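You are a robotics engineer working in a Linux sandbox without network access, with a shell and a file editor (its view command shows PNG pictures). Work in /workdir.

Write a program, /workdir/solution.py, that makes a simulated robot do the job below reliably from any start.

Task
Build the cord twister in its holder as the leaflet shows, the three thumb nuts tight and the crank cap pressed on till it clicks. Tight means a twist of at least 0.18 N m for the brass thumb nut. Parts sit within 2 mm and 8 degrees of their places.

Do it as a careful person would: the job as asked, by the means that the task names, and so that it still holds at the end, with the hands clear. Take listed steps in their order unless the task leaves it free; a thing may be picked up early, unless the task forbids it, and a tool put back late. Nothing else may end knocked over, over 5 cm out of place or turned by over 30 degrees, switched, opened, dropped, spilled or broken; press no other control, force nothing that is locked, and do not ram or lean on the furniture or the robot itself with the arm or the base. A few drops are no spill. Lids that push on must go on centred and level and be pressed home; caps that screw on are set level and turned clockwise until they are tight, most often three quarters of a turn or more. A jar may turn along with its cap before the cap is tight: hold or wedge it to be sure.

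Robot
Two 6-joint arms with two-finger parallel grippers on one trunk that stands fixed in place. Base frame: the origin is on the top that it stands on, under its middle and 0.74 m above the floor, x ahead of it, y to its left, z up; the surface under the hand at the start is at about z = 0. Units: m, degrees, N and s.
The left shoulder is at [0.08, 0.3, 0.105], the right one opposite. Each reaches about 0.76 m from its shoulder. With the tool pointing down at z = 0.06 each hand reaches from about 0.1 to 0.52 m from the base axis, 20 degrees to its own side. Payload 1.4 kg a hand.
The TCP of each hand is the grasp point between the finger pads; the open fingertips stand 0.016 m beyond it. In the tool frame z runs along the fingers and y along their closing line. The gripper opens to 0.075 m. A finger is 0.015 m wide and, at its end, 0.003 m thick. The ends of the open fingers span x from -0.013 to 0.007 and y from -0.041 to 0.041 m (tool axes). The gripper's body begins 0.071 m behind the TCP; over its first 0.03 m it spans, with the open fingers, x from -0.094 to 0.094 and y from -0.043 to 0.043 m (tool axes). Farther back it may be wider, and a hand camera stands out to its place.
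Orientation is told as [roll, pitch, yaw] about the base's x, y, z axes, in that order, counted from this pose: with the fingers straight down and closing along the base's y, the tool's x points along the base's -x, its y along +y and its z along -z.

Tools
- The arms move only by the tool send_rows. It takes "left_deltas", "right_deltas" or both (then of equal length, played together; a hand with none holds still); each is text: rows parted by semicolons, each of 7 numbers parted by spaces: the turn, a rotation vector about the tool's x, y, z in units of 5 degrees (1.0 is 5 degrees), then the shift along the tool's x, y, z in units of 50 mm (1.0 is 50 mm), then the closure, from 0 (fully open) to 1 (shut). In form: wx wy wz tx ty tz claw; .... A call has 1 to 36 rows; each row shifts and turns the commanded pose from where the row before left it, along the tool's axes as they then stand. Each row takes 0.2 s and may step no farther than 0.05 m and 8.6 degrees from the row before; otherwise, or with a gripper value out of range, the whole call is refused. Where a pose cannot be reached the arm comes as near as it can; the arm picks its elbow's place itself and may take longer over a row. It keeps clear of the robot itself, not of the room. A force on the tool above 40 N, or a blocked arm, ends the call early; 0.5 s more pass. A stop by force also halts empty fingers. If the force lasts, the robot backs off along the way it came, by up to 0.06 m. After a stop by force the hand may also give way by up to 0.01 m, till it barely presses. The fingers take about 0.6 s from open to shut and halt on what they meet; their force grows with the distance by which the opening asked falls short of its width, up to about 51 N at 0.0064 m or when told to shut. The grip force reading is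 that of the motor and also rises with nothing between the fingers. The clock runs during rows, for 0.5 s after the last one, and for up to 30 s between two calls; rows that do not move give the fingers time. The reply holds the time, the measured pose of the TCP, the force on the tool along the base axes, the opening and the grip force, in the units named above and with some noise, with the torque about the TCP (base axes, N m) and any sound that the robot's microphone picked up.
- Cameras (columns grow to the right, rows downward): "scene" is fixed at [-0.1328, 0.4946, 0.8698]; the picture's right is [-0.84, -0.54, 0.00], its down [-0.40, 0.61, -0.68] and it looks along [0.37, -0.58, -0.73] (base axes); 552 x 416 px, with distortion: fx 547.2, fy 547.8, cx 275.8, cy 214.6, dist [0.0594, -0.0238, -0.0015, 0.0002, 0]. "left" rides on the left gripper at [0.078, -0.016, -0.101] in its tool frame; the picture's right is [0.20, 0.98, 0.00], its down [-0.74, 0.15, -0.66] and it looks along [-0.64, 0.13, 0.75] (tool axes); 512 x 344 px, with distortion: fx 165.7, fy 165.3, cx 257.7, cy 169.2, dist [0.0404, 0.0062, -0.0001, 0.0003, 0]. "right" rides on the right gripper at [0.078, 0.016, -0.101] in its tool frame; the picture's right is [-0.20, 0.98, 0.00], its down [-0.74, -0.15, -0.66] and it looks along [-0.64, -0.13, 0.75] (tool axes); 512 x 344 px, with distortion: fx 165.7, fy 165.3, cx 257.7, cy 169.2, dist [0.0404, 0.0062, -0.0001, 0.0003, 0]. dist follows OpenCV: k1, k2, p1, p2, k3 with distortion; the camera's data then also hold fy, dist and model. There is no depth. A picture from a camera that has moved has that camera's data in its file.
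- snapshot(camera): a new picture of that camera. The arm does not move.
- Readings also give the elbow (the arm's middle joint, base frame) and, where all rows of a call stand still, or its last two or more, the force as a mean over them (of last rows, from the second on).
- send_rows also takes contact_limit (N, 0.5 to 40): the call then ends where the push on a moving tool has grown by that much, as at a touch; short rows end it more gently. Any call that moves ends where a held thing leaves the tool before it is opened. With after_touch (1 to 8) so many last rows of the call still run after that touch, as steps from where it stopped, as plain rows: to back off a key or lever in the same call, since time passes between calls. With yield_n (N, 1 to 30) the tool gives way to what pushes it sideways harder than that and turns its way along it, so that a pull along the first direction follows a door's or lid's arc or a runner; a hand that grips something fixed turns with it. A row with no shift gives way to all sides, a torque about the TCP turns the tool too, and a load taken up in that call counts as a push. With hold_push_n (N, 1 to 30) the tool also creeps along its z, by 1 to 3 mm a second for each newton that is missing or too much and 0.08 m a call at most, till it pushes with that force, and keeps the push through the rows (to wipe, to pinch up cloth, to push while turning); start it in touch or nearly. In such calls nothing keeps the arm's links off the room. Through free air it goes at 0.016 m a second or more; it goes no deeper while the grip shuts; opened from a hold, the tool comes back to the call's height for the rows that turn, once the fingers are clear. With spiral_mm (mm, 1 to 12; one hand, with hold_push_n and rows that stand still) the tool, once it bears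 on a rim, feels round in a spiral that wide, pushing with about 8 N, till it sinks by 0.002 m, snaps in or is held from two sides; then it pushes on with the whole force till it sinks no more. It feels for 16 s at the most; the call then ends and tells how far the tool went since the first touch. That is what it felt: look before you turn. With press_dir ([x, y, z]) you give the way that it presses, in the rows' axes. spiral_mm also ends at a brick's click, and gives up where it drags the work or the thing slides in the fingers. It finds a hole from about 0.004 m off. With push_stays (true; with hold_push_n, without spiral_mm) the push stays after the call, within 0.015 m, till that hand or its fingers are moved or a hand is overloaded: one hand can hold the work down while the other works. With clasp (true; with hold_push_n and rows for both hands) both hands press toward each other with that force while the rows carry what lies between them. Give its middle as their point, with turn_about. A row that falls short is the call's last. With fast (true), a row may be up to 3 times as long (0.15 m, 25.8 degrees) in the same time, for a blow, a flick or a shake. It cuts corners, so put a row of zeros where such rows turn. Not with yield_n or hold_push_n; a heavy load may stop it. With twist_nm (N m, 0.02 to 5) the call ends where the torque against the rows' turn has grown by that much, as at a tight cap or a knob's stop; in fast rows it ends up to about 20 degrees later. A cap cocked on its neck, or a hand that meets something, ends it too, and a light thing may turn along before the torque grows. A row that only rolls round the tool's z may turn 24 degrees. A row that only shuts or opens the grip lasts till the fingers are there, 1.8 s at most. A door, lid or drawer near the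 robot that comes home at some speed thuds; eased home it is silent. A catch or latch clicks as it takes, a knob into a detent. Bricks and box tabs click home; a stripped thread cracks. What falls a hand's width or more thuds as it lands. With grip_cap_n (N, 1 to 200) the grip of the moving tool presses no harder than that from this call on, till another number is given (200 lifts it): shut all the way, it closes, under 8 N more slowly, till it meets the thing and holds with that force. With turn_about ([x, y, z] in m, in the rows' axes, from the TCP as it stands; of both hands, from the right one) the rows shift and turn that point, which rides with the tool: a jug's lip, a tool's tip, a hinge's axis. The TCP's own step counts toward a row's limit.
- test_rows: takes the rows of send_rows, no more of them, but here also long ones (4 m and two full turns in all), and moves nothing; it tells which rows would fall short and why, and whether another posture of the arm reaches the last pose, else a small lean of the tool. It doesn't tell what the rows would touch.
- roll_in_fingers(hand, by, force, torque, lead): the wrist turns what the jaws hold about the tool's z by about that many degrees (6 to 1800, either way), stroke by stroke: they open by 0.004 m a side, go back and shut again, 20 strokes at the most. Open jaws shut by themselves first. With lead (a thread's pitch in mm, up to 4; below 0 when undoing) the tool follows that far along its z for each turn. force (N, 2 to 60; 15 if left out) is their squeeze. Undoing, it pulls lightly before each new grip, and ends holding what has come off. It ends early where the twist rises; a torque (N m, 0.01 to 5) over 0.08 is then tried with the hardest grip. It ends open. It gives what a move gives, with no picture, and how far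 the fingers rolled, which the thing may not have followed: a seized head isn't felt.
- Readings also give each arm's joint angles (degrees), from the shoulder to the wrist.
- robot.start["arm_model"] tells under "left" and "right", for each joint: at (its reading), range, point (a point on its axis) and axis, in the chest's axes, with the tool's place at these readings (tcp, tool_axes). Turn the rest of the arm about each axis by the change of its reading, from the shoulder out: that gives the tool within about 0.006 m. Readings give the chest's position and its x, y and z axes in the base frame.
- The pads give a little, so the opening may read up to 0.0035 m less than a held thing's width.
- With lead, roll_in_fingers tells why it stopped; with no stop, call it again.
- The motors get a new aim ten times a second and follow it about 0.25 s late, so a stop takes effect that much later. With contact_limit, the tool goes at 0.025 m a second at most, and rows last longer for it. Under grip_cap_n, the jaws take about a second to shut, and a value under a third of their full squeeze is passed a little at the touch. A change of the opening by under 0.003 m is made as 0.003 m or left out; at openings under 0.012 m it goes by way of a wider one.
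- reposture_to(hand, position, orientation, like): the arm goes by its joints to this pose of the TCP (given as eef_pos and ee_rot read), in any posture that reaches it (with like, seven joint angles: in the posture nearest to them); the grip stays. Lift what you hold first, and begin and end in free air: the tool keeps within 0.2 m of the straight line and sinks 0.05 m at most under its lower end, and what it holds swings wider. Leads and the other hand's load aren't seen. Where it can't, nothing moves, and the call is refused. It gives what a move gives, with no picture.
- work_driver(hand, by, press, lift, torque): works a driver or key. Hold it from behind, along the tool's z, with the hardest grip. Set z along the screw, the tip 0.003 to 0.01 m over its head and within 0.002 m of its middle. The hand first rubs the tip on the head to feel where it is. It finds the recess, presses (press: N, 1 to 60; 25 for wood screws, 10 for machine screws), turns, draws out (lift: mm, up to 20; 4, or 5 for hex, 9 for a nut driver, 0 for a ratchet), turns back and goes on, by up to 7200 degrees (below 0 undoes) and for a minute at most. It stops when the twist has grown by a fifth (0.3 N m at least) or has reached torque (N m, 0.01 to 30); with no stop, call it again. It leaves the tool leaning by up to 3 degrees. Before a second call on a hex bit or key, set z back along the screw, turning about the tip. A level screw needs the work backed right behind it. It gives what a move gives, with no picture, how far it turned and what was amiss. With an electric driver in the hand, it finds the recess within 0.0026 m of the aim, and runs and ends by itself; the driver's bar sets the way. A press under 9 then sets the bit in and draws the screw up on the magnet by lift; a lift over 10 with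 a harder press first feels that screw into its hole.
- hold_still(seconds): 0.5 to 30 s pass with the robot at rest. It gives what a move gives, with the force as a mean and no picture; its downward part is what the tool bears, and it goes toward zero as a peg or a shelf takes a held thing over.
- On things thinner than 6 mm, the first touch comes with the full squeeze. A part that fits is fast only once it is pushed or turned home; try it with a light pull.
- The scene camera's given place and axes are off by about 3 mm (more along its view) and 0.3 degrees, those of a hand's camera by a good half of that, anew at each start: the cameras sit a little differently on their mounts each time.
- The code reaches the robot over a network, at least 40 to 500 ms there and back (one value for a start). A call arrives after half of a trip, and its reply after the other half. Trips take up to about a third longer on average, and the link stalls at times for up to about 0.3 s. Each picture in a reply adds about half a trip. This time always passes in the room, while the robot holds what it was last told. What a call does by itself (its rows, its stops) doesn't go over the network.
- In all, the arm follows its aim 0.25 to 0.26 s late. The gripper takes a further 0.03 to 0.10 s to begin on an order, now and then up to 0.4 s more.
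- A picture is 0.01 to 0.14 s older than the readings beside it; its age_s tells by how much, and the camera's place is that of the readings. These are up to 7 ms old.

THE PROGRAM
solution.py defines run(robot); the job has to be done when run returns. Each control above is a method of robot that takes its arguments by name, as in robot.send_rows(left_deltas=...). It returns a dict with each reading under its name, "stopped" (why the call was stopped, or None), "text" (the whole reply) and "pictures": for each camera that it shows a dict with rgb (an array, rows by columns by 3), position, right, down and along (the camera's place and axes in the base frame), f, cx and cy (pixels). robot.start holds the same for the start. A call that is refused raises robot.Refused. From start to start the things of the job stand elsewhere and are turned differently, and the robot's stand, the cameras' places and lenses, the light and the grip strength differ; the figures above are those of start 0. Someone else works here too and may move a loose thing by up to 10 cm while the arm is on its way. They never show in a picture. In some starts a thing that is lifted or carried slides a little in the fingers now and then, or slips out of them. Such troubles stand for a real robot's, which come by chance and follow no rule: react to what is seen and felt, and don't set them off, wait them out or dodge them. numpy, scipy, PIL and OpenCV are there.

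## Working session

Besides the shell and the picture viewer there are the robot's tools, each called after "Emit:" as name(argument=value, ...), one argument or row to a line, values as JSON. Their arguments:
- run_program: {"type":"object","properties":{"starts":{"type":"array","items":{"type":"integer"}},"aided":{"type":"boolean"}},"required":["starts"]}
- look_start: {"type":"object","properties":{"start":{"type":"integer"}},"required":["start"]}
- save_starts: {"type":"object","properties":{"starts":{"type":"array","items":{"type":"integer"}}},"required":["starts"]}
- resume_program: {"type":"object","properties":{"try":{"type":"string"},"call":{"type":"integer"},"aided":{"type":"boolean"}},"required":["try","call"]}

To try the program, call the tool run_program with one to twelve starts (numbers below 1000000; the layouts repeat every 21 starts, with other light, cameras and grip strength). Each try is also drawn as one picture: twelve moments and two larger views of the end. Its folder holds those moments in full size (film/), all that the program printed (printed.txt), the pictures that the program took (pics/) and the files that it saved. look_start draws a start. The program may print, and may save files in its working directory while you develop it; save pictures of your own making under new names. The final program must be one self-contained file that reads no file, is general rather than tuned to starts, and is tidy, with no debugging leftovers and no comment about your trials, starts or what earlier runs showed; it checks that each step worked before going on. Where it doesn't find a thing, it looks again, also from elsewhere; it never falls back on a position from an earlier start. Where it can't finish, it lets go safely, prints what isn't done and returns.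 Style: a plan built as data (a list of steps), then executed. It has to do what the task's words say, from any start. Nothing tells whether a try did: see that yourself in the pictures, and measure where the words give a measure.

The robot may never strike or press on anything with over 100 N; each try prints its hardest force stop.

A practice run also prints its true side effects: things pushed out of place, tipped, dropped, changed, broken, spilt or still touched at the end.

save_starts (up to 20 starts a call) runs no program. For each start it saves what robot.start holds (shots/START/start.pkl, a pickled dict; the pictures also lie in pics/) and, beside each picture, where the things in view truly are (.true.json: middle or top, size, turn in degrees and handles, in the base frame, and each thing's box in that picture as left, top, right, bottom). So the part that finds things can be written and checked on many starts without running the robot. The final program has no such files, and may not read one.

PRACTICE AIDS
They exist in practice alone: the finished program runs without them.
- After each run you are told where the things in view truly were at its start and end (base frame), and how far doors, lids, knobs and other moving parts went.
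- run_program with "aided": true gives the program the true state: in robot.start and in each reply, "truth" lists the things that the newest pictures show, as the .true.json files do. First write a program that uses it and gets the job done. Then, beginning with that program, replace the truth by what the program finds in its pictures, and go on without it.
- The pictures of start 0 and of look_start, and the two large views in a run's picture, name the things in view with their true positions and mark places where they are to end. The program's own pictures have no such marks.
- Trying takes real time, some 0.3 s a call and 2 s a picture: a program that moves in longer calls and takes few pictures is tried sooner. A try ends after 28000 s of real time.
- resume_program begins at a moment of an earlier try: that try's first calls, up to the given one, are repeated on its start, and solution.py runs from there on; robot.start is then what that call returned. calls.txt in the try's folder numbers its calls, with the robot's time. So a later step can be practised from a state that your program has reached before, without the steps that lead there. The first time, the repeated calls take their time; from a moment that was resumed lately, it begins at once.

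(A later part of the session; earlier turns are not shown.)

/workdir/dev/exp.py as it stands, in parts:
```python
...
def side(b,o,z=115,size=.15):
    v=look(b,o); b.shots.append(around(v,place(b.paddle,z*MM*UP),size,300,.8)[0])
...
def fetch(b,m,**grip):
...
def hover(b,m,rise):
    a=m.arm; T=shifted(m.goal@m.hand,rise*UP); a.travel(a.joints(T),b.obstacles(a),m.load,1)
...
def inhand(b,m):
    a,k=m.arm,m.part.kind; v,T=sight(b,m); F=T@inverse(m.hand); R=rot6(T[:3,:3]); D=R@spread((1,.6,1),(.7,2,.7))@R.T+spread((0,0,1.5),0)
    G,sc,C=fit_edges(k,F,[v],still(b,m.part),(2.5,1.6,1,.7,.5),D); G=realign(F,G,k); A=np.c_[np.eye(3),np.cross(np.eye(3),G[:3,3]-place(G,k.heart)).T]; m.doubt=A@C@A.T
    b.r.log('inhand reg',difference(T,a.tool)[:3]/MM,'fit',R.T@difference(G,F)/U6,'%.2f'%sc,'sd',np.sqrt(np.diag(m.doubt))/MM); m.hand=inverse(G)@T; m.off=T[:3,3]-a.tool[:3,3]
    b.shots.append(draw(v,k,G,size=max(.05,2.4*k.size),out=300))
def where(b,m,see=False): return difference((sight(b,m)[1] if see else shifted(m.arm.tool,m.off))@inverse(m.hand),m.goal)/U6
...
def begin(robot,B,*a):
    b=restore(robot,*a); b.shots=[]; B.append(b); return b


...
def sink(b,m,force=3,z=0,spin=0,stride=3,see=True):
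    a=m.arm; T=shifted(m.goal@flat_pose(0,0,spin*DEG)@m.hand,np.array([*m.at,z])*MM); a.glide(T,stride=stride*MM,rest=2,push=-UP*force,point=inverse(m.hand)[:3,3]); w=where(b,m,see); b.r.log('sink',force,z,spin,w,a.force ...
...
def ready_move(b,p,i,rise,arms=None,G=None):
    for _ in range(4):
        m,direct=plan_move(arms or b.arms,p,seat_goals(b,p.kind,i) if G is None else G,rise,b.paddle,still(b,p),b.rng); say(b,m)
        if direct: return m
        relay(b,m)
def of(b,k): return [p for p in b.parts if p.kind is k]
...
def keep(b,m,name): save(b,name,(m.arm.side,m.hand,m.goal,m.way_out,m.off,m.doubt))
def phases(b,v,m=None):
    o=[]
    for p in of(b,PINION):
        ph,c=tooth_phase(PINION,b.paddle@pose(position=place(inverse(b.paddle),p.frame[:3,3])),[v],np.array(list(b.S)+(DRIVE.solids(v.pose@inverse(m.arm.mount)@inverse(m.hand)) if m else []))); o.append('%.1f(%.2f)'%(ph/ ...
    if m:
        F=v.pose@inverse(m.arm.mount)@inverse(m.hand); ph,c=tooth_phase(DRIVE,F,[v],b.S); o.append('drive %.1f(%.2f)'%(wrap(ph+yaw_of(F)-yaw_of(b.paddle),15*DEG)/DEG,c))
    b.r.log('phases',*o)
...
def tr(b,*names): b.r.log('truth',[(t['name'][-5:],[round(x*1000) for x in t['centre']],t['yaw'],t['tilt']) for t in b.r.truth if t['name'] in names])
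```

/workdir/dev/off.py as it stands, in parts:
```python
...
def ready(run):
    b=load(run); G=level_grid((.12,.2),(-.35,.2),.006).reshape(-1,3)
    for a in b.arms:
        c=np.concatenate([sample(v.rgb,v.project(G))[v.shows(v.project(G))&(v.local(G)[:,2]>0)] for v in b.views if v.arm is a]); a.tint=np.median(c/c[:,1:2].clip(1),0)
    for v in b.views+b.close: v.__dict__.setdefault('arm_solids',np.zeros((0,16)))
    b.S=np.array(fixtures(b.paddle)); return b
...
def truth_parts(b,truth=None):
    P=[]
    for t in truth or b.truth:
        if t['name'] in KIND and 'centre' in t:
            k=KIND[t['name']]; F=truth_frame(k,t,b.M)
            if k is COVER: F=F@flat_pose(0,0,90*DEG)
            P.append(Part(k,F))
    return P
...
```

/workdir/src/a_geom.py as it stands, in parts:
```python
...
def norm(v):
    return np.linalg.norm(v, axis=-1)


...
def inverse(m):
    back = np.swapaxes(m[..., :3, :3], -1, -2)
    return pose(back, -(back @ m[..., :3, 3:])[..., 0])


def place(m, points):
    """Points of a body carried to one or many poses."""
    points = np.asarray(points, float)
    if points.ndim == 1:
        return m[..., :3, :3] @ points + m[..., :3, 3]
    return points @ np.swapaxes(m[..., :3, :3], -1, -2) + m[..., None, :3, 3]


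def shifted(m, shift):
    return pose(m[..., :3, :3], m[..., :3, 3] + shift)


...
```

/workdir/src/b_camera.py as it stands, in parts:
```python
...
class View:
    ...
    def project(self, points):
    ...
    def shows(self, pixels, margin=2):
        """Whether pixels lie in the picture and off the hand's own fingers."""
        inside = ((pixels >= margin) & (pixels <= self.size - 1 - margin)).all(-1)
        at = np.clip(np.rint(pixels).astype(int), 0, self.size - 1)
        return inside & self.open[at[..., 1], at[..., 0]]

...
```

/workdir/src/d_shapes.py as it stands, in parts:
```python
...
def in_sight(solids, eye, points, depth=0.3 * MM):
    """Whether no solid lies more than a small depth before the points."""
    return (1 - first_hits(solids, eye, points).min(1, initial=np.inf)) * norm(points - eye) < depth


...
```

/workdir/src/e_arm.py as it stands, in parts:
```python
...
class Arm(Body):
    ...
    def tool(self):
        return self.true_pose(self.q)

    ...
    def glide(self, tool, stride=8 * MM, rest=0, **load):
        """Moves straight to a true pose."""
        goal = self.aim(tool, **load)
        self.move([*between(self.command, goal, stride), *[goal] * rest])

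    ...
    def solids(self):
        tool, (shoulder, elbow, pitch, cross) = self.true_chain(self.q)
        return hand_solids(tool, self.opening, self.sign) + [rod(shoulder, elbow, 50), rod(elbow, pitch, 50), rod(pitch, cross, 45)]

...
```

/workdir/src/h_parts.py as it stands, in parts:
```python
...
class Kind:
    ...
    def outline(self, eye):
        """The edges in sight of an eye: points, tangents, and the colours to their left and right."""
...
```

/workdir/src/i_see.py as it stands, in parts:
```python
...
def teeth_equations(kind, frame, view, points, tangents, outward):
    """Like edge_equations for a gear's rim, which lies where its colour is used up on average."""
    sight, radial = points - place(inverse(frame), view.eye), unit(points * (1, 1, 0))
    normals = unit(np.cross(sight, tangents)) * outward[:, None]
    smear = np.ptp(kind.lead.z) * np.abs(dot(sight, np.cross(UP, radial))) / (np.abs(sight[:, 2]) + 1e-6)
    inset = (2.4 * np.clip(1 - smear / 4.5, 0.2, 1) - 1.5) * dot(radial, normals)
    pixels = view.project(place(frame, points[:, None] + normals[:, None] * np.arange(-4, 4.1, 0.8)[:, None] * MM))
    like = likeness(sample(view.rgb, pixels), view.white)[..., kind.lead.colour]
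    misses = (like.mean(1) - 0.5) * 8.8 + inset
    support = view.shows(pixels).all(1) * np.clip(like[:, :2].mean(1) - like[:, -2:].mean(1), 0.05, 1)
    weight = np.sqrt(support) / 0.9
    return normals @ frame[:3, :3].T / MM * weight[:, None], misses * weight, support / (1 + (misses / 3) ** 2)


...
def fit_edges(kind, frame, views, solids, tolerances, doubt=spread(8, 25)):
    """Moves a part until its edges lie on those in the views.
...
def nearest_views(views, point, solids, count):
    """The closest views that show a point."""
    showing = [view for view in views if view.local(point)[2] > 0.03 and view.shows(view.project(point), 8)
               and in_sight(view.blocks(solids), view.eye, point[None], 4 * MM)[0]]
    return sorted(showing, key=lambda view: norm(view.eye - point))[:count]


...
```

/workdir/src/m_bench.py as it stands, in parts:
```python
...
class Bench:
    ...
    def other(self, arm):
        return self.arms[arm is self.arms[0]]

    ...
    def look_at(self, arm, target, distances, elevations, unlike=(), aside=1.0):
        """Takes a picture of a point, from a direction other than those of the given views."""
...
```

```bash
cd /workdir; cat src/c_calib.py; cat dev/off.py; cat solution.py; cat dev/last.sh dev/ld.py
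```

```text
# ---------------------------------------------------------------- where an arm truly is

CAMERA_TURN = {"right": (-0.51518, -0.63271, 1.68977), "left": (-0.5997, -0.48825, 1.3037)}


class Body:
    """Turns an arm's readings into true poses and back.

    The errors are joint offsets, a shifted and tilted foot, a shifted camera mount and joints that
    bend under gravity. All are fitted from the pictures at each start.
    """

    SPREAD = np.concatenate([np.array([1, 1.5, 1.5, 4, 3, 4]) * DEG, [15 * MM] * 3, [1.5 * DEG] * 3,
                             [2.5 * MM] * 3, [0.06 * DEG] * 3, np.array([0.01, 0.03, 0.08, 0.3, 0.8, 1]) * DEG])
    PLAY = np.array([0.14, 0.03, 0.03, 0.1, 0.1, 0.08]) * DEG

    def __init__(self, side, start):
        self.side = side
        self.sign = 1 if side == "right" else -1
        self.foot = np.array([BASE_X, -self.sign * BASE_Y, 0.0])
        ranges = np.radians(np.array(start["arm_model"][side]["range"])[[0, 1, 3, 4, 5, 6]])
        ranges[4] -= math.pi / 2
        self.limits = np.sort(ranges * np.array([self.sign, 1, 1, 1, -self.sign, -self.sign])[:, None])
        self.told_mount = pose(turn(CAMERA_TURN[side]), (0.0776, self.sign * 0.016, -0.1012))
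        self.errors = np.zeros(len(self.SPREAD))

    def read_pose(self, reply):
        angles = Rotation.from_euler("xyz", reply[self.side + "_ee_rot"], degrees=True)
        return pose(angles.as_matrix() @ TOOL_DOWN, reply[self.side + "_eef_pos"])

    def told_pose(self, q):
        return shifted(chain(q)[0], self.foot)

    def told_joints(self, tool):
        return solve_chain(shifted(tool, -self.foot))

    def parts(self, q, errors=None):
        e = self.errors if errors is None else errors
        bend = e[:6] + e[18:24] * gravity_torques(q)
        return pose(turn(e[9:12]), self.foot + e[6:9]), bend, nudged(self.told_mount, e[12:18])

    @property
    def mount(self):
        return nudged(self.told_mount, self.errors[12:18])

    def true_chain(self, q):
        foot, bend, _ = self.parts(q)
        tool, centres = chain(q + bend)
        return foot @ tool, place(foot, centres)

    def true_pose(self, q):
        return self.true_chain(q)[0]

    def camera(self, q, errors=None):
        foot, bend, mount = self.parts(q, errors)
        return foot @ chain(q + bend)[0] @ mount

    def doubt(self, q):
        """The covariance of the camera's pose that the joints' play leaves."""
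        slopes = difference(self.camera(q + np.diag(self.PLAY)), self.camera(q))
        return slopes.T @ slopes + np.diag(np.repeat((0.4 * MM, 0.05 * DEG), 3) ** 2)

    def joints(self, tool):
        """The readings at which the tool truly has the given poses; NaN out of reach."""
        q = solve_chain(inverse(self.parts(np.zeros(6))[0]) @ tool)
        return q - self.parts(q - self.errors[:6])[1]

    def slack(self, q):
        """How far joints are from their nearest limit; negative beyond it or out of reach."""
        room = np.minimum(q - self.limits[:, 0], self.limits[:, 1] - q).min(-1)
        return np.nan_to_num(room, nan=-1.0)


def feature_tracks(views):
    """Corners seen in three or more views: rows of (view, point), their pixels, and the points."""
    finder = cv2.SIFT_create(900, contrastThreshold=0.015, enable_precise_upscale=True)
    found = []
    for view in views:
        keys, codes = finder.detectAndCompute(cv2.cvtColor(view.rgb, cv2.COLOR_RGB2GRAY), view.open.astype(np.uint8))
        small = [i for i, key in enumerate(keys) if key.size < 12]
        pixels = np.array([keys[i].pt for i in small]).reshape(-1, 2)
        codes = np.sqrt(codes[small] / codes[small].sum(1, keepdims=True)) if len(small) > 20 else None
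        found.append((pixels, codes))
    first = np.cumsum([0] + [len(pixels) for pixels, _ in found])
    rays = [view.rays(pixels) if len(pixels) else np.zeros((0, 3)) for view, (pixels, _) in zip(views, found)]
    links = [np.zeros((0, 2), int)]
    for i, (a, (a_pixels, a_codes)) in enumerate(zip(views, found)):
        for j, (b, (b_pixels, b_codes)) in enumerate(zip(views[:i], found)):
            if a_codes is None or b_codes is None:
                continue
            unlike = 1 - a_codes @ b_codes.T
            nearest = unlike.argmin(1)
            two = np.partition(unlike, 1, axis=1)[:, :2]
            plane = unit(np.cross(b.eye - a.eye, rays[i]))
            pairs = np.flatnonzero((two[:, 0] < 0.62 * two[:, 1]) & (unlike.argmin(0)[nearest] == np.arange(len(two)))
                                   & (np.abs(dot(plane, rays[j][nearest])) < 0.22))
            if len(pairs) < 13:
                continue
            _, agree = cv2.findEssentialMat(a.slopes(a_pixels[pairs]), b.slopes(b_pixels[nearest[pairs]]),
                                            np.eye(3), cv2.RANSAC, 0.999, 0.006)
            if agree is not None and agree.sum() >= 11:
                pairs = pairs[agree[:, 0] > 0]
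                links.append(np.stack([first[i] + pairs, first[j] + nearest[pairs]], 1))
    links = np.concatenate(links)
    graph = sparse.coo_matrix((np.ones(len(links)), links.T), shape=(first[-1],) * 2)
    group = sparse.csgraph.connected_components(graph, directed=False)[1]
    owner = np.repeat(np.arange(len(views)), np.diff(first))
    all_rays, all_pixels = np.concatenate(rays), np.concatenate([pixels for pixels, _ in found])
    eyes = np.array([view.eye for view in views])
    rows, points = [], []
    for label in np.flatnonzero(np.bincount(group) >= 3):
        members = np.flatnonzero(group == label)
        point, firmness = meeting_point(eyes[owner[members]], all_rays[members])
        sight = point - eyes[owner[members]]
        if (len(set(owner[members])) == len(members) and firmness > 0.004 and norm(sight).min() > 0.05
                and angle_between(sight, all_rays[members]).max() < 0.2):
            rows += [(owner[m], len(points), m) for m in members]
            points.append(point)
    rows = np.array(rows, int).reshape(-1, 3)
    return rows[:, :2], all_pixels[rows[:, 2]], np.array(points).reshape(-1, 3)


def meeting_point(eyes, rays):
    across = np.eye(3) - rays[:, :, None] * rays[:, None, :]
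    total = across.sum(0)
    point = np.linalg.solve(total + 1e-9 * np.eye(3), np.einsum("nij,nj->i", across, eyes))
    return point, np.linalg.eigvalsh(total)[0] / len(rays)


class Survey:
    """Bundle adjustment of both arms' errors from features shared by the pictures and from known edges."""

    PLAY = np.array([0.4 * MM] * 3 + [0.08 * DEG] * 3)

    def __init__(self, bodies, views):
        self.bodies, self.views = bodies, views
        self.rows, self.pixels, self.points = feature_tracks(views)
        self.extra = np.zeros((len(views), 6))

    def pose_views(self):
        """Sets the views' poses from the unknowns; gives how the poses move with them."""
        count = len(Body.SPREAD)
        link = np.zeros((len(self.views), 6, count * len(self.bodies) + self.extra.size))
        link[:, :, -self.extra.size:] = np.eye(self.extra.size).reshape(-1, 6, self.extra.size)
        for b, body in enumerate(self.bodies):
            own = [i for i, view in enumerate(self.views) if view.arm is body]
            q = np.array([self.views[i].q for i in own])
            poses = body.camera(q)
            for k, step in enumerate(np.eye(count) * 1e-5):
                link[own, :, b * count + k] = difference(body.camera(q, body.errors + step), poses) / 1e-5
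            for i, camera in zip(own, poses):
                self.views[i].pose = nudged(camera, self.extra[i])
        return link.reshape(self.extra.size, -1)

    def adjust(self, tolerances, edge_terms=None):
        """One Gauss-Newton step for each outlier tolerance (pixels)."""
        size = self.extra.size
        spread = np.concatenate([Body.SPREAD] * len(self.bodies) + [self.PLAY] * len(self.views))
        which, point = self.rows.T
        for tolerance in tolerances:
            link = self.pose_views()
            miss, slope = np.zeros((len(which), 2)), np.zeros((len(which), 2, 3))
            for i, view in enumerate(self.views):
                own = which == i
                miss[own] = self.pixels[own] - view.project(self.points[point[own]])
                slope[own] = view.gradient(self.points[point[own]])
            weight = 1 / (0.5 * np.sqrt(1 + dot(miss, miss) / tolerance ** 2))
            miss, slope = miss * weight[:, None], slope * weight[:, None, None]
            sight = self.points[point] - np.array([view.eye for view in self.views])[which]
            on_view = np.concatenate([-slope, np.cross(slope, sight[:, None])], 2)
            by_view = sparse.bsr_matrix((on_view, which, np.arange(len(which) + 1)), shape=(miss.size, size))
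            by_point = sparse.bsr_matrix((slope, point, np.arange(len(which) + 1)), shape=(miss.size, self.points.size))
            blocks = np.tile(np.eye(3) * 100.0, (len(self.points), 1, 1))
            np.add.at(blocks, point, slope.transpose(0, 2, 1) @ slope)
            loose = sparse.bsr_matrix((np.linalg.inv(blocks), np.arange(len(blocks)), np.arange(len(blocks) + 1)))
            mixed, pull = by_view.T @ by_point, by_point.T @ miss.ravel()
            firm = (by_view.T @ by_view - mixed @ loose @ mixed.T).toarray()
            push = by_view.T @ miss.ravel() - mixed @ (loose @ pull)
            for i, view in enumerate(self.views if edge_terms else []):
                rows, misses = edge_terms(view, tolerance)
                firm[6 * i:6 * i + 6, 6 * i:6 * i + 6] += rows.T @ rows
                push[6 * i:6 * i + 6] += rows.T @ misses
            now = np.concatenate([body.errors for body in self.bodies] + [self.extra.ravel()])
            step = np.linalg.solve(link.T @ firm @ link + np.diag(spread ** -2), link.T @ push - now / spread ** 2)
            for body, change in zip(self.bodies, step[:-size].reshape(len(self.bodies), -1)):
                body.errors = body.errors + change
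            self.extra += step[-size:].reshape(-1, 6)
            self.points += (loose @ (pull - mixed.T @ (link @ step))).reshape(-1, 3)
        self.pose_views()

    def carry(self, motion):
        """Moves the whole solution rigidly."""
        for body in self.bodies:
            foot = motion @ body.parts(np.zeros(6))[0]
            body.errors[6:12] = difference(foot, pose(position=body.foot))
        self.points = place(motion, self.points)
        self.pose_views()
import sys,pickle,time;sys.path.insert(0,'/workdir/dev')
import ld;sol=ld.load_src();from sol import *
np.set_printoptions(precision=2,suppress=True,linewidth=200)
U6=np.array([MM]*3+[DEG]*3)
def views005(run):
    L=pickle.load(open(run+'/log.pkl','rb')); s=L[0][1]; B={a:Body(a,s) for a in('right','left')}; V=[]
    for t,r in L:
        if t.startswith('snap') and 'scene' not in t:
            a=t.split()[1]; v=View(r['pictures'][a],B.get(a)); v.tag=t; v.truth=r.get('truth'); v.name=a
            v.q=v.arm.told_joints(v.arm.read_pose(r)); v.opening=r[a+'_opening']; v.pose=v.arm.told_mount
            cover_up(v,[skin(c,10) for c,_ in hand_pieces(v.opening,v.arm.sign)[:-2]],5); v.pose=v.told
            V.append(v)
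    return s,B,V
def ortho(v,xr,yr,z,res):
    P=level_grid(xr,yr,res,z)[::-1,::-1]; uv=v.project(P)
    return sample(v.rgb,uv),v.shows(uv)
def gridded(im,xr,yr,res,step,x0=0,y0=0):
    im=np.ascontiguousarray(im[...,::-1]).astype(np.uint8); H,W=im.shape[:2]
    for x in np.arange(np.ceil(xr[0]/step),xr[1]/step)*step:
        r=int(round(H-1-(x-xr[0])/res)); cv2.putText(im,'%d'%round(x*1000),(0,r+4),0,0.4,(0,0,255),1)
        for y in np.arange(np.ceil(yr[0]/step),yr[1]/step)*step:
            c=int(round(W-1-(y-yr[0])/res)); cv2.circle(im,(c,r),1,(255,0,0),-1); cv2.putText(im,'%d'%round(y*1000),(c-12,10),0,0.4,(0,0,255),1)
    return im
def zoom(v,k,box=None,gamma=1):
    "enlarged BGR crop and a function that draws world points in it"
    x0,y0,x1,y1=box or (0,0,*v.size)
    M=np.array([[k,0,-k*x0],[0,k,-k*y0]],float); im=cv2.warpAffine(v.rgb[...,::-1],M,(int((x1-x0)*k),int((y1-y0)*k)),flags=cv2.INTER_CUBIC)
    if gamma!=1: im=(255*(im/255.)**gamma).astype(np.uint8)
    def dots(P,c=(0,255,0),r=0):
        for p in (v.project(P)-[x0,y0])*k: cv2.circle(im,(int(round(p[0])),int(round(p[1]))),r,c,-1)
    return im,dots
def around(v,p,size,out=300,gamma=1):
    c=v.project(p); h=size/2*v.focal[0]/v.local(p)[2]
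    return zoom(v,(out+.01)/(2*h),(c[0]-h,c[1]-h,c[0]+h,c[1]+h),gamma)
def sheet(ims,n,path='/workdir/tmp/a.png'):
    ims=list(ims); ims+=[0*ims[0]]*(-len(ims)%n); cv2.imwrite(path,np.vstack([np.hstack(ims[i:i+n]) for i in range(0,len(ims),n)]))
from rec import *
NAMES=('brass bush','pinion spindle','spacer','drive gear','gear cover','twister crank','brass thumb nut','crank cap')
def true_frame(paddle):
    "world-from-truth"
    y=round((paddle[1,3]+.005)/.05)*.05-.005; return paddle@inverse(flat_pose(.348,y,0))
def load(run):
    D=pickle.load(open(run+'/data.pkl','rb'))
    class R: start=D['start']
    b=Bench(R); A={a.side:a for a in b.arms}
    for a in b.arms: a.errors=D['errors'][a.side]; a.q=PARKED[a.side]
    b.paddle=D['paddle']; b.views=[thaw(d,sol,A) for d in D['views']]; b.close=[thaw(d,sol,A) for d in D['close']]; b.D=D
    M=true_frame(b.paddle); T={}
    for v in b.views:
        for t in getattr(v,'truth',None) or []:
            if 'centre' in t: T[(t['name'],tuple(np.round(np.array(t['centre'])/.003)))]=dict(t,at=place(M,t['centre']))
    b.truth=list(T.values()); b.M=M; return b
def median_ortho(V,F,xr,yr,z,res,far=.36):
    P=place(F,level_grid(xr,yr,res,z)[::-1,::-1]); A=[]
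    for v in V:
        uv=v.project(P); im=sample(v.rgb,uv); d=v.eye-P; r=norm(d)
        im[~v.shows(uv)|(r>far)|(d[...,2]<.45*r)|(v.local(P)[...,2]<0)]=np.nan
        if np.isfinite(im).any(): A.append(im.astype(np.float16))
    A=np.sort(np.array(A),0); n=np.isfinite(A).sum(0)
    return np.nan_to_num(np.take_along_axis(A,(n//2)[None].clip(0,len(A)-1),0)[0]).astype(np.float32)

def fit_model(model,x,spread,views_list,tols=(2,1.5,1,.7,.5,.5,.4),favour=None):
    "model(x,k,view)->(P,T,solids) for data set k; generic numeric edge fit"
    x=np.array(x,float); x0=x.copy(); sp=np.array(spread,float)
    for tol in tols:
        H=np.diag(sp**-2); g=(x0-x)/sp**2; sup=[]
        for k,V in enumerate(views_list):
            for v in V:
                P,T,S=model(x,k,v); ok=in_sight(S,v.eye,P)&v.shows(v.project(P))&(v.local(P)[:,2]>.03)&(norm(P-v.eye)<.3)
                if ok.sum()<3: continue
                J,o,s=edge_equations(v,P[ok],T[ok],tol,favour or (lambda l,r:np.ones(l.shape[:-1]))); sup.append(s)
                A=np.zeros((len(o),len(x)))
                for j in getattr(model,'cols',lambda k:range(len(x)))(k):
                    d=np.zeros(len(x)); d[j]=1e-3; A[:,j]=dot(J,(model(x+d,k,v)[0]-P)[ok])/1e-3
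                H+=A.T@A; g+=A.T@o
        x+=np.linalg.solve(H,g)
    return x,np.sqrt(np.diag(np.linalg.inv(H))),np.concatenate(sup).mean()
def rect(F,x0,x1,y0,y1,z,n=14):
    C=np.array([(x0,y0,z),(x1,y0,z),(x1,y1,z),(x0,y1,z),(x0,y0,z)])*MM; t=(np.arange(n)[:,None]+.5)/n
    return place(F,np.concatenate([a+t*(b-a) for a,b in zip(C,C[1:])])),np.repeat(unit(np.diff(C,axis=0)),n,0)@F[:3,:3].T
KIND=dict(zip(NAMES,(BUSH,PINION,SPACER,DRIVE,COVER,CRANK,NUT,CAP)))
def fixtures(F): return [s for f in (room_solids,holder_solids,rack_solids,tray_solids,paddle_solids) for s in f(F)]
def ready(run):
    b=load(run); G=level_grid((.12,.2),(-.35,.2),.006).reshape(-1,3)
    for a in b.arms:
        c=np.concatenate([sample(v.rgb,v.project(G))[v.shows(v.project(G))&(v.local(G)[:,2]>0)] for v in b.views if v.arm is a]); a.tint=np.median(c/c[:,1:2].clip(1),0)
    for v in b.views+b.close: v.__dict__.setdefault('arm_solids',np.zeros((0,16)))
    b.S=np.array(fixtures(b.paddle)); return b
def draw(v,kind,F,size=None,out=200,gamma=.7):
    im,d=around(v,place(F,kind.middle),size or 2.6*kind.size+.006,out,gamma); P,T,s=kind.outline(place(inverse(F),v.eye)); d(place(F,P)); return im
def centre(kind,F):
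    P=kind.points; return place(F,(P.min(0)+P.max(0))/2)
def cases(name):
    L=pickle.load(open('/workdir/tmp/close_%s.pkl'%name,'rb'))
    for e in L:
        for k in('close','far'): e[k]=[thaw(d,sol) for d in e[k]]
        e['S']=np.array(fixtures(e['paddle']))
    return L
def truth_frame(kind,t,M):
    R=axis_turn(2,np.radians(t['yaw']))@axis_turn(0,np.radians(t['tilt'])); P=kind.points; c=(P.min(0)+P.max(0))/2
    return M@pose(R,np.array(t['centre'])-R@c)
def truth_parts(b,truth=None):
    P=[]
    for t in truth or b.truth:
        if t['name'] in KIND and 'centre' in t:
            k=KIND[t['name']]; F=truth_frame(k,t,b.M)
            if k is COVER: F=F@flat_pose(0,0,90*DEG)
            P.append(Part(k,F))
    return P
SEATS={BUSH:[(*at,51) for at in BUSH_HOLES],PINION:[(*at,31.5) for at in BUSH_HOLES],DRIVE:[(0,0,51)],SPACER:[(*at,59) for at in STUDS],COVER:[(0,0,87)],NUT:[(*at,92) for at in STUDS],CRANK:[(0,0,110)],CAP:[(0,0,122)]}
RISE={BUSH:8,PINION:36,DRIVE:10,SPACER:47,COVER:44,NUT:14,CRANK:21,CAP:9}
def seat_goals(b,kind,i):
    n={COVER:3}.get(kind,24); return b.paddle@pose(axis_turn(2,np.arange(n)*2*np.pi/n),np.array(SEATS[kind][i])*MM)
import sys;sys.path.insert(0,'/workdir/dev')
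from exp import *
@main
def run(robot,B):
    b=begin(robot,B,'008_start2','018_start2/s3.pkl'); log=b.r.log
    for k in range(3):
        b.r.snapshot(camera='scene'); tr(b,'drive gear','pinion spindle'); b.r.hold_still(seconds=3)
d=$(ls -d /workdir/runs/* | tail -1); echo $d; tr -d '\n' < $d/out.txt | sed 's/  */ /g;s/\[ /[/g;s/ \]/]/g' | sed 's/ \([0-9]\+ [0-9]\+\.[0-9] [a-zA-Z!]\)/\n\1/g' | cut -c1-${1:-260}; echo; cp $d/shots.png /workdir/tmp/a.png 2>/dev/null
import glob,os
def load_src(upto="z"):
    ns={'__name__':'sol'}
    import sys,types
    m=types.ModuleType('sol'); sys.modules['sol']=m
    for f in sorted(glob.glob('/workdir/src/*.py')):
        if os.path.basename(f)[0]<=upto: exec(compile(open(f).read(),f,'exec'),m.__dict__)
    return m
```

```bash
cd /workdir; ls runs/018_start2 runs/016_start2; cat dev/rec.py; for r in 017 018 020 021 022 023; do echo == $r; tr -d '\n' < runs/${r}_start2/out.txt | sed 's/  */ /g;s/\[ /[/g;s/ \]/]/g' | sed 's/ \([0-9]\+ [0-9]\+\.[0-9] [a-zA-Z!]\)/\n\1/g' | cut -c1-200 | head -24; echo; done; cat tmp/t30.py
```

```text
runs/016_start2:
calls.txt
cmds.pkl
film
film.png
out.txt
pics
pics.pkl
printed.txt
s2.pkl
s2b.pkl
shots.png
solution.py

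runs/018_start2:
calls.txt
cmds.pkl
film
film.png
out.txt
pics
pics.pkl
printed.txt
s2b.pkl
s3.pkl
solution.py
"""Dev recorder: wraps the robot, logs calls to out.txt, keeps truth."""
import sys,pickle,time,traceback,copy,numpy as np
sys.path.insert(0,'/workdir/dev')
class Rec:
    def __init__(s,robot):
        s.r=robot; s.start=robot.start; s.Refused=robot.Refused; s.f=open('out.txt','w',buffering=1); s.n=0; s.truth=robot.start.get('truth'); s.t=0; s.calls=[]
    def log(s,*a): print('%4d %6.1f'%(s.n,s.t),*a,file=s.f)
    def __getattr__(s,name):
        def call(**kw):
            r=getattr(s.r,name)(**kw); s.n+=1; s.t=r.get('t',s.t)
            if r.get('truth'): s.truth=r['truth']
            ex=[l for l in r['text'].split('\n') if not l.startswith(('t:','left_','right_','chest','right joints','left joints','taken'))]
            if ex or r['stopped']: s.log('   !',name,{k:v for k,v in kw.items() if 'deltas' not in k},r['stopped'],ex)
            s.calls.append((s.n,name,kw,{k:v for k,v in r.items() if k not in('pictures','truth')}))
            return r
        return call
def freeze(v):
    d={k:x for k,x in v.__dict__.items() if k not in('arm','rgb','open')}; d['side']=v.arm.side if v.arm else None
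    import cv2; d['png']=cv2.imencode('.png',v.rgb)[1]; d['open']=np.packbits(v.open); return d
def thaw(d,sol,arms=None):
    import cv2; v=sol.View.__new__(sol.View); v.__dict__.update({k:x for k,x in d.items() if k!='png'}); v.rgb=cv2.imdecode(d['png'],1)
    v.open=np.unpackbits(d['open']).reshape(v.rgb.shape[:2]).astype(bool); v.arm=arms and arms[d['side']]; return v
== 017

1 0.0 inhand reg [1.39 1.4 -0.21] fit [-0.48 0.11 0.27 -0.07 -0.54 -0.03] 0.44 sd [0.42 0.54 1.34]
1 0.0 phases 14.9(0.85) -8.2(0.21) 11.5(0.50) drive -6.5(0.19)
3 385.8 sink 0 13 0 [0.36 2.04 10.01 0.95 -0.14 0.17] [1.7 -0.9 -0.1] -0.01
5 387.2 sink 0 13 0 [0.03 2.25 10.76 1.01 -0.09 0.22] [-1.2 0.6 -1.6] -0.02
7 388.6 sink 0 13 0 [1.76 -0.71 14.84 0.63 -0.5 0.26] [-1.9 1.4 -0.6] 0.02
7 388.6 phases 14.2(0.67) -7.7(0.31) 11.3(0.52) drive -6.0(0.22)
9 390.8 sink 1.5 8 0 [-0.46 -0.36 8.18 0.54 -0.11 0.37] [-0.4 0.8 0.3] -0.01
9 390.8 phases 13.8(0.62) -7.8(0.23) 11.5(0.56) drive -6.0(0.20)
11 392.2 sink 1.5 8 3 [-1.43 0.12 8.07 0.37 0.01 2.98] [1.9 -0.1 1.4] -0.02
11 392.2 phases 14.3(0.65) -7.9(0.23) 12.2(0.66) drive -3.6(0.21)
13 393.6 sink 1.5 8 6 [-2.62 0.5 7.94 0.64 0.77 6.12] [1.8 -0.9 1.8] -0.02
13 393.6 phases -14.8(0.67) -7.6(0.16) 12.3(0.67) drive -0.1(0.15)
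15 395.0 sink 1.5 8 9 [-2.81 0.78 7.86 0.53 0.81 8.88] [0.2 0. 1.8] -0.02
15 395.0 phases -14.2(0.68) -8.4(0.10) 12.5(0.66) drive 3.0(0.19)
17 396.4 sink 1.5 8 12 [-2.71 -0.01 7.91 0.71 1. 11.65] [0.8 0.7 1.6] -0.03
17 396.4 phases -12.0(0.61) 0.0(0.00) 12.3(0.69) drive 5.7(0.26)
19 397.8 sink 1.5 8 15 [-2.26 0.04 7.84 0.72 1.11 14.66] [4.7 -1.5 2.8] -0.07
19 397.8 phases -11.2(0.58) 0.0(0.00) 12.1(0.67) drive -6.3(0.25)

== 018

2 373.7 phases [[-14.78 0.89] [-9.49 0.32] [12.66 0.92]]
2 373.7 MOVE pinion spindle right 2.5 grip 13.5 [7.14 -0. 63.23] leans 7 7 camx -0.1 [322.22 -23.64 31.5]
10 386.7 spun -5.290793995683461 -0.5656479321490713 [0.41 -0.37 -0.21 -0.24 -0.3 -5.24]
13 390.6 MOVE pinion spindle right 2.5 grip 13.5 [7.14 -0. 63.23] leans 7 7 camx -0.1 [373.91 -58.51 31.5]
22 401.4 spun 2.5628075288433694 0.2753550105699141 [0.18 -0.48 -0.01 -0.1 -0.14 2.57]
27 407.0 phases [[-14.94 0.92] [-13.89 0.52] [14.83 0.68]]
27 407.0 MOVE drive gear left 0.1 grip 10 [-19.64 -0. 56.43] leans 22 22 camx 0.4 [338. -56. 51.]
30 414.7 refit drive gear [-0.13 -1.54 0.02 0.21 -0. -0.] 0.51
34 419.2 grip [-0.09 0.07 0.35 -0.09 -0.08 -0.29] open 8.7 54.0 after [-0.04 -0.71 -0.29 -0.27 -0.28 -0.31]
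37 424.0 inhand reg [1.64 1.67 -0.09] fit [-1.97 -0.41 -1.55 0.01 -0.78 0.01] 0.26 sd [0.5 0.65 1.53]
37 424.0 drive phase -7.2471522475506305 0.23984636203546966 want 14.832805535254037 7.079957782804666
37 424.0 STATE s2b call 37
39 425.5 hover [1.34 1.98 -5.96 0.89 0.17 -0.07]
41 428.3 peck 0 [-0.04 -0.03 0.02] [1.07 2.71 -7.17 1.61 -0.26 0.38] [1.3 -0.6 0.9]
41 428.3 phases 2.7(0.83) -0.3(0.18) 6.7(0.58) drive 0.1(0.28)
43 430.2 sink 2 0 0 [1.07 2.51 0.99 1.2 -0.42 0.13] [0.5 -1.7 2.2] 0.04
45 432.5 sink 5 0 0 [1.02 2.38 0.8 0.79 -0.36 0.04] [0.8 -0.1 5.3] 0.01
49 436.5 after [-0.24 0.02 -0.39 0.2 -0.36 -0.] 0.51
50 440.5 STATE s3 call 50

== 020

0 0.0 MOVE gear cover right 0.5 grip 22 [7.27 0. 22.55] leans 22 22 camx -0.4 [338. -56. 87.]
2 523.5 refit gear cover [0.21 2.18 -0.5 0.15 -0.16 0.3] 0.69
8 529.7 grip [0.66 -0.59 -0.31 -0.26 -0.22 -0.14] open 20.7 53.9 after [0.49 -0.08 -0.04 -0.14 -0.51 -0.18]
11 533.8 inhand reg [1. -0.7 0.81] fit [-0.55 0.25 0.12 0.19 0.13 0.94] 0.69 sd [0.13 0.1 0.16]
14 538.3 STATE s4b call 14
14 538.3 truth [('drive', [0.352, -0.047, 0.097], 16), ('gear ', [0.341, -0.067, 0.149], 4)]
16 540.3 z 52 [-6.44 -11.15 50.88 -2.18 1.8 -0.88] [1.7 -1.6 1.4]
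18 542.2 z 52 [-5.78 -10.87 50.8 -2.88 1.9 -1.02] [-1.8 -4.8 -0.6]
20 544.0 z 50 [-5.4 -10.47 51.11 -3.52 2.04 -1.35] [-1.8 -4.6 0.2]
22 545.8 z 48 [-4.04 -9.61 50.65 -4.3 1.95 -1.89] [-3. -5.2 1.6]
23 545.8 truth [('drive', [0.353, -0.046, 0.096], 18), ('gear ', [0.344, -0.065, 0.147], 5)]
25 547.5 z 46 [-2.76 -8.73 50.46 -4.75 2.18 -1.99] [-4.1 -6. 2.3]
27 549.2 z 44 [-1.91 -7.21 50.29 -5.39 2.04 -2.33] [-2.9 -5.8 2.6]
28 549.2 truth [('drive', [0.354, -0.045, 0.096], 21), ('gear ', [0.346, -0.062, 0.146], 6)]

== 021

0 0.0 MOVE gear cover right 0.5 grip 22 [7.27 0. 22.55] leans 22 22 camx -0.4 [338. -56. 87.]
2 523.5 refit gear cover [0.26 1.95 -0.6 0.07 -0.1 0.27] 0.68
7 528.6 grip [0.69 -0.4 0.06 -0.34 -0.39 -0.58] open 20.7 53.9 after [0.41 -0.07 -0.22 -0.05 -0.3 -0.27]
10 532.8 inhand reg [1. -0.38 1.01] fit [-0.27 0.25 0.23 -0.05 0.09 0.64] 0.68 sd [0.13 0.09 0.16] 10 532.8 [-0.45 -1.18 56.29 -0.32 0.8 -0.34]

== 022

2 526.1 truth [('indle', [329, -87, 59], 155.0, 0), ('indle', [329, -23, 59], 102.0, 0), ('indle', [384, -54, 59], -38.0, 0), (' gear', [352, -47, 97], -128.0, 16)]
2 526.1 MOVE gear cover right 0.9 grip 22 [4.92 0. 23.35] leans 14 14 camx -0.3 [338. -56. 87.]
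4 530.0 refit gear cover [0.16 2.11 -0.45 0.08 -0.1 0.08] 0.70
8 534.4 grip [0.39 0.35 -0.16 -0.37 -0.26 0.21] open 20.7 53.6 after [0.28 0.18 -0.36 0.05 -0.31 0.09]
11 538.5 inhand reg [1.02 -0.59 1.05] fit [-0.27 0.18 0.08 0.4 0.18 1.38] 0.69 sd [0.11 0.09 0.16]
12 538.5 STATE s4b call 12
12 538.5 truth [(' gear', [352, -47, 97], -128.0, 16), ('cover', [348, -55, 152], -90.0, 1)]
14 540.5 z 52 [1. 0.7 49.89 -0.22 0.34 -0.4] [1.9 1.2 1.8]
16 541.8 z 52 [0.75 0.5 49.89 -0.21 0.34 -0.39] [0.7 1.4 0.]
18 543.2 z 50 [1.07 0.69 49.57 -0.01 0.13 -0.4] [1.7 1.7 0.8]
20 544.6 z 48 [1.15 0.65 49.18 0.39 -0.47 -0.26] [2.4 1.2 1.3]
21 544.6 truth [(' gear', [352, -47, 97], -128.0, 17), ('cover', [348, -55, 145], -89.0, 1)]
23 546.2 z 46 [1.96 1.17 48.79 0.64 -0.81 -0.25] [1.8 1.6 1.2]
25 547.6 z 44 [2.34 1.57 48.16 1.03 -1.42 -0.23] [1.5 1.1 2.3]
26 547.6 truth [(' gear', [353, -46, 96], -127.0, 18), ('cover', [349, -54, 144], -89.0, 2)]
28 549.1 z 42 [2.96 1.99 47.78 1.23 -1.64 -0.2] [1.6 1.4 4.]

== 023

0 0.0 MOVE spacer left 0.0 grip 14 [-5.61 -0. 27.55] leans 22 22 camx 0.4 [367.08 -12.89 59.]
2 445.9 refit spacer [-0.91 -1.43 0.06 -0.02 0.03 -0.] 0.89
7 451.1 grip [0.17 0.33 0.35 0.13 -0.68 -0.26] open 12.6 53.9 after [-0.53 -1. -0.79 -0.17 -0.23 -0.18]
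10 455.7 inhand reg [1.58 1.49 -0.01] fit [0.38 -0.03 0.72 -0.01 -0.66 -0.01] 0.34 sd [0.61 0.84 1.67]
10 455.7 truth [(' gear', [350, -49, 98], -129.0, 13)]
12 456.9 hover [-1.27 -0.8 -4.54 0.62 0.35 -0.02]
14 459.5 peck 0 [0.02 -0.02 0.02] [-0.83 1.4 -4.67 0.92 -0.23 -0.16] [1. 0.3 1.1]
16 462.6 sink 2 0 0 [-0.3 1.25 -0.58 0.85 -0.41 -0.15] [1.7 -0.2 2.9] -0.01
20 466.5 after [-0.52 0.11 3.87 0.08 -0.07 -0.] 0.71
20 466.5 MOVE spacer right -0.1 grip 14 [2.78 -0. 26.15] leans 7 7 camx -0.1 [360.8 -102.74 59.]
23 474.2 refit spacer [-0.01 1.33 -0.01 -0.02 -0.04 -0.] 0.44
28 479.5 grip [-0.21 -0.42 -0.37 -0.18 -0.08 -0.15] open 12.6 54.5 after [-0.32 -0.61 -0.65 -0.12 0.04 -0.14]
31 483.5 inhand reg [0.36 0.07 0.3] fit [-0.4 0.03 -0.4 -0.03 -0.64 0.] 0.88 sd [0.77 0.54 0.91]
31 483.5 truth [(' gear', [352, -47, 97], -129.0, 16)]
33 484.7 hover [0.74 -3.07 1.2 0.09 -0.12 -0.34]
35 487.4 peck 0 [0.12 0.2 -0.02] [-0.4 0.11 -4.78 -0.25 0.26 -0.39] [-1. -1.4 1.8]
37 490.6 sink 2 0 0 [-0.55 -0.39 0.4 -0.36 0.46 -0.4] [3.3 2.1 6.1] 0.02
41 494.2 after [-0.04 0.11 -0.4 -0.05 -0.09 0.] 0.28
41 494.2 MOVE spacer right -0.1 grip 14 [2.78 -0. 26.15] leans 7 7 camx -0.1 [286.13 -52.37 59.]
43 499.5 refit spacer [1.56 -0.62 -0.05 0.07 -0.12 -0.] 0.96
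49 505.5 grip [0.45 0.33 -0.84 -0.22 -0.08 -0.] open 12.6 54.0 after [0.17 0.45 -0.74 -0.32 -0.08 0.09]
52 509.4 inhand reg [-0.13 0.71 0.62] fit [-0.48 -0.05 -0.05 -0.05 -0.75 0.01] 0.45 sd [0.64 0.71 0.97]
52 509.4 truth [(' gear', [352, -47, 97], -128.0, 16)]

import sys;sys.path.insert(0,'dev')
from exp import *
b=ready('runs/008_start2'); A={a.side:a for a in b.arms}; V=[thaw(d,sol,A) for d in pickle.load(open('runs/018_start2/pics.pkl','rb'))]; D=pickle.load(open('runs/018_start2/s2b.pkl','rb')); side,hand,goal,_,off,_=D['extra']; a=A[side]; ims=[]
for v in V[-6:]:
    T=v.pose@inverse(a.mount); F=T@inverse(hand) if v is not V[-1] else goal; R=rot6(T[:3,:3]); Dd=R@spread((2,2,2),(.7,2,.7))@R.T
    G,sc,C=fit_edges(DRIVE,F,[v],b.S,(2.5,1.6,1,.7,.5),Dd); G=realign(F,G,DRIVE); ph=tooth_phase(DRIVE,G,[v],b.S)
    print(difference(F,goal)/U6,difference(G,goal)/U6,'%.2f'%sc,np.sqrt(np.diag(C))[:3]/MM,np.array(ph)/[DEG,1]); ims.append(draw(v,DRIVE,G,.08,250))
rng=np.random.default_rng(0)
for run in ('008_start3','008_start9','007_start4','008_start13','007_start6','007_start1'):
    b=ready('runs/'+run); o=[]
    for p in [p for p in truth_parts(b) if p.kind in(PINION,DRIVE)]:
        W=nearest_views(b.views+b.close,p.heart,b.S,6); G,sc,_=fit_edges(p.kind,nudged(p.frame@pose(position=p.kind.heart),rng.normal(0,1,6)*U6*[1.5,1.5,1.5,3,3,3])@pose(position=-p.kind.heart),W,b.S,(2.5,1.6,1,.6)); o.append('%s %.0fdeg %.2f'%(((place(G,p.kind.heart)-p.heart)/MM).round(1),angle_between(G[:3,2],p.frame[:3,2])/DEG,sc))
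    print(run,*o)
sheet(ims,6)
```

```bash
cd /workdir; export OMP_NUM_THREADS=1 OPENBLAS_NUM_THREADS=1; cat runs/018_start2/solution.py; cat > tmp/t31.py <<'E'
import sys;sys.path.insert(0,'dev')
from exp import *
for run in ('008_start2','008_start3','008_start9','007_start4','008_start13','007_start0','008_start10'):
    b=ready('runs/'+run); o=[]
    for p in [p for p in truth_parts(b) if p.kind in(PINION,DRIVE)]:
        k=p.kind; W=nearest_views(b.views+b.close,p.heart,b.S,8); G,sc,_=fit_edges(k,p.frame,W,b.S,(2.5,1.6,1,.6)); ms=[]
        for v in W[:4]:
            local,t,sides=k.outline(place(inverse(G),v.eye)); out=(sides[:,0]>=0)*1.-(sides[:,1]>=0); P=place(G,local)
            ok=(norm(local[:,:2])>(k.lead.radius-2)*MM)&(out!=0)&in_sight(b.S,v.eye,P,1.5*MM)&v.shows(v.project(P))
            if ok.sum()<5: continue
            r,m,s=teeth_equations(k,G,v,local[ok],t[ok],out[ok]); w=norm(r)*MM; ms.append('%.0f:%.2f'%(norm(v.eye-p.heart)/MM,(m*w).sum()/(w*w).sum()))
        print(run,k.name,((place(G,k.heart)-p.heart)/MM).round(1),'%.2f'%sc,*ms)
E
python tmp/t31.py
```

```text
import sys;sys.path.insert(0,'/workdir/dev')
from exp import *
@main
def run(robot,B):
    b=begin(robot,B,'008_start2','016_start2/s2.pkl'); log=b.r.log; a=b.arms[0]
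    for k in range(3):
        v=top_view(b,a); ph=seat_phases(b,v); b.shots.append(around(v,place(b.paddle,77*MM*UP),.12,500)[0])
        d=wrap(ph[:,None]-ph,30*DEG); ref=np.abs(d).sum(1).argmin()
        if np.abs(d[ref]).max()<2*DEG: break
        for p,e in zip(of(b,PINION),d[ref]):
            if abs(e)>1.5*DEG: spin_part(b,p,e,[a])
    P=np.angle(np.exp(12j*ph).sum())/12; want=7.5*DEG-P/2; p=of(b,DRIVE)[0]
    m=ready_move(b,p,0,20*MM); a=m.arm
    fetch(b,m); hover(b,m,25*MM); inhand(b,m); v=b.pics[-1]; F=v.pose@inverse(a.mount)@inverse(m.hand); t,c=tooth_phase(DRIVE,F,[v],b.S)
    e=wrap(want-(t+yaw_of(m.goal)-yaw_of(b.paddle)),15*DEG); log('drive phase',t/DEG,c,'want',want/DEG,e/DEG); m.goal=m.goal@flat_pose(0,0,e); keep(b,m,'s2b')
    ok=peck(b,m,9,n=6); phases(b,b.pics[-1],m); b.shots.append(around(b.pics[-1],place(b.paddle,77*MM*UP),.12,500)[0])
    if ok: sink(b,m,2,0); sink(b,m,5,0); release(b,m); after(b,m); b.shots.pop(); b.park(a); save(b,'s3')
008_start2 pinion spindle [-1.1 -0.   0.9] 0.44 105:-0.33 124:-0.24 146:-1.17 219:-0.86
008_start2 pinion spindle [-0.8 -0.9  0.9] 0.56 237:-2.38 245:-0.60 266:-0.79 278:-1.11
008_start2 pinion spindle [-1.2  0.2  0.5] 0.58 203:-1.38 253:-0.97 265:-1.03 289:-0.61
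008_start2 drive gear [-1.7  0.2  0.2] 0.52 144:-1.23 165:-1.81 171:-1.03 244:-2.24
008_start3 pinion spindle [ 0.5  0.  -0.1] 0.59 122:-0.03 128:0.21 129:-0.31 202:0.44
008_start3 pinion spindle [-0.2  1.1  0.4] 0.60 104:-0.50 112:0.01 113:-0.75 266:-0.52
008_start3 pinion spindle [ 0.5 -0.1  0.9] 0.59 152:0.10 202:-0.38 230:-0.28 289:-0.53
008_start3 drive gear [ 0.3  0.1 -1.6] 0.50 170:-0.84 176:-1.13 185:-1.43 238:-1.43
008_start9 pinion spindle [-0.1  0.2  0.8] 0.43 107:-0.76 116:0.14 147:-0.59 259:0.33
008_start9 pinion spindle [-0.3  0.   0.8] 0.54 76:-0.80 113:-0.26 120:-0.77 129:-0.39
008_start9 pinion spindle [-0.8 -0.5  1.1] 0.53 257:-1.37 309:-0.17 312:1.23 409:0.43
008_start9 drive gear [ 0.2  0.2 -0.6] 0.54 178:-1.43 180:-0.82 207:-0.89 208:-1.50
007_start4 pinion spindle [-0.6  0.2 -0.8] 0.51 205:-1.07 258:-0.65 258:-0.48 302:-0.89
007_start4 pinion spindle [-0.9 -0.3 -1.1] 0.57 149:-0.53 257:-0.84 277:-0.90 292:-1.05
007_start4 pinion spindle [ 0.8 -0.6 -1. ] 0.55 166:-0.83 202:-1.45 214:-1.38 257:-0.96
007_start4 drive gear [-0.2  0.2 -1.9] 0.57 236:-1.16 248:-2.28 258:-1.88 264:-1.10
008_start13 pinion spindle [-0.3 -0.5  0.1] 0.59 84:0.14 131:-0.07 263:0.30 270:-0.11
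008_start13 pinion spindle [ 0.5 -0.3  0.8] 0.48 222:-1.11 279:-1.29 280:-1.36 312:-1.42
008_start13 pinion spindle [-0.6  0.1  1.4] 0.53 126:-0.47 154:-0.50 227:-0.53 251:0.29
008_start13 drive gear [-0.7 -0.2 -0.3] 0.55 145:-0.98 151:-1.09 164:-1.07 194:-0.98
007_start0 pinion spindle [ 0.1  0.3 -3.1] 0.57 257:-0.33 272:-0.83 294:0.17 303:-0.72
007_start0 pinion spindle [-0.7  0.9 -0.2] 0.59 193:-0.11 224:0.39 233:-0.07 246:0.56
007_start0 pinion spindle [ 0.3 -0.  -1.3] 0.55 190:-0.86 262:-0.88 265:-0.80 312:-1.62
007_start0 drive gear [-1.2 -0.6 -1.4] 0.51 262:-1.87 269:-3.08 296:-2.84 302:-1.71
008_start10 pinion spindle [0.2 0.2 0.7] 0.54 92:0.48 112:-0.32 114:-0.30 120:-1.37
008_start10 pinion spindle [-0.5  0.9  0.4] 0.57 125:0.11 125:-0.03 130:-0.04 187:-0.15
008_start10 pinion spindle [-1.   0.4  2.3] 0.64 162:-0.48 239:0.63 239:-0.65 248:0.06
008_start10 drive gear [-1.2 -0.3  1.2] 0.47 147:-1.57 166:-1.30 186:-1.64 207:-0.79
```

```bash
cd /workdir; export OMP_NUM_THREADS=1 OPENBLAS_NUM_THREADS=1; python - <<'E'
import re
s=open('src/i_see.py').read()
s=s.replace("    misses = (like.mean(1) - 0.5) * 8.8 + inset\n","    faded = (1.15 if kind.lead.colour == RED else 0.4) * norm(sight) / MM / view.focal[0]\n    misses = (like.mean(1) - 0.5) * 8.8 + inset + faded\n")
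open('src/i_see.py','w').write(s)
E
python tmp/t30.py
cat > solution.py <<'E'
import sys;sys.path.insert(0,'/workdir/dev')
from exp import *
@main
def run(robot,B):
    b=begin(robot,B,'008_start2','016_start2/s2.pkl'); log=b.r.log; a=b.arms[0]; p=of(b,DRIVE)[0]
    m=ready_move(b,p,0,20*MM); a=m.arm
    fetch(b,m); hover(b,m,30*MM); inhand(b,m); phases(b,b.pics[-1],m); tr(b,'drive gear'); log(where(b,m,True))
    o=b.other(a); b.obstacles0=b.obstacles; b.obstacles=lambda arm:np.r_[b.obstacles0(arm),DRIVE.solids(m.goal),DRIVE.solids(a.tool@inverse(m.hand))]
    v=b.look_at(o,place(b.paddle,70*MM*UP),(.085,.11),(8,25)); side(b,o,72,.1); keep(b,m,'s2c')
    tip=inverse(m.hand)[:3,3]; a.trim=-m.off
    for z in (20,14,14): 
        a.glide(shifted(m.goal@m.hand,z*MM*UP),rest=1); w=where(b,m,True); a.trim+=.7*([0,0,z]-w[:3])*MM; log(z,w); tr(b,'drive gear')
    side(b,o,72,.1); m.at=np.zeros(2)
    for sp in (0,0,4,8,12,16):
        w=sink(b,m,1.5,9,sp,1.5); phases(b,b.pics[-1],m); tr(b,'drive gear','pinion spindle'); side(b,o,72,.1)
        if w[2]<5: break
        a.trim+=-.5*w[:3]*(1,1,0)*MM
E
```

```text
[ 5.16  4.92 22.56  0.77 -0.73 -7.  ] [ 3.9   3.28 20.61  0.99 -0.77 -6.99] 0.83 [0.22 0.35 1.57] [-0.24  0.55]
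[ 1.34  1.98  7.04  0.89  0.17 -0.07] [ 0.57 -0.    5.54  1.13  0.11 -0.07] 0.88 [0.21 0.35 1.54] [-0.58  0.51]
[ 1.07  2.71  1.83  1.61 -0.26  0.38] [ 0.38  0.76 -0.27  1.55 -0.22  0.38] 0.83 [0.21 0.36 1.54] [-0.74  0.49]
[ 1.07  2.51  0.99  1.2  -0.42  0.13] [ 0.47  0.59 -1.04  1.55 -0.56  0.13] 0.85 [0.21 0.35 1.54] [-0.7  0.5]
[ 1.02  2.38  0.8   0.79 -0.36  0.04] [ 0.46  0.47 -0.8   1.23 -0.54  0.04] 0.87 [0.21 0.35 1.54] [-0.8  0.5]
[0. 0. 0. 0. 0. 0.] [ 0.3   0.2   1.04  0.68 -0.8  -0.  ] 0.76 [0.19 0.3  1.56] [-0.54  0.53]
008_start3 [ 0.7 -0.2  0.2] 0deg 0.56 [-0.1  0.9  0.4] 1deg 0.59 [ 0.3 -0.1  0.7] 3deg 0.59 [-0.   0.3 -1.7] 0deg 0.56
008_start9 [-0.1  0.1  0.6] 1deg 0.47 [-0.2  0.1  0.6] 0deg 0.52 [-1.3 -0.2  1.3] 2deg 0.50 [ 0.   0.2 -0.2] 4deg 0.49
007_start4 [-0.6 -0.2 -0.8] 4deg 0.52 [-1.   0.1 -0.4] 0deg 0.62 [ 0.8 -0.6 -1. ] 2deg 0.56 [-0.   0.5 -1.8] 1deg 0.56
008_start13 [-0.1 -0.6 -0.1] 1deg 0.57 [ 0.7 -0.2  0.7] 1deg 0.52 [-0.7  0.1  1.6] 4deg 0.49 [-0.1  0.1 -0.7] 4deg 0.49
007_start6 [-0.6 -0.1 -0.8] 1deg 0.65 [-0.3 -0.  -1.1] 4deg 0.50 [-0.1 -0.5 -1.1] 5deg 0.64 [-2.9  0.3 -2.4] 7deg 0.23
007_start1 [-0.   0.2 -1.3] 1deg 0.56 [0.3 1.1 0.5] 1deg 0.53 [ 0.2  0.2 -1.2] 0deg 0.54 [ 0.   2.3 -2.4] 6deg 0.20
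```

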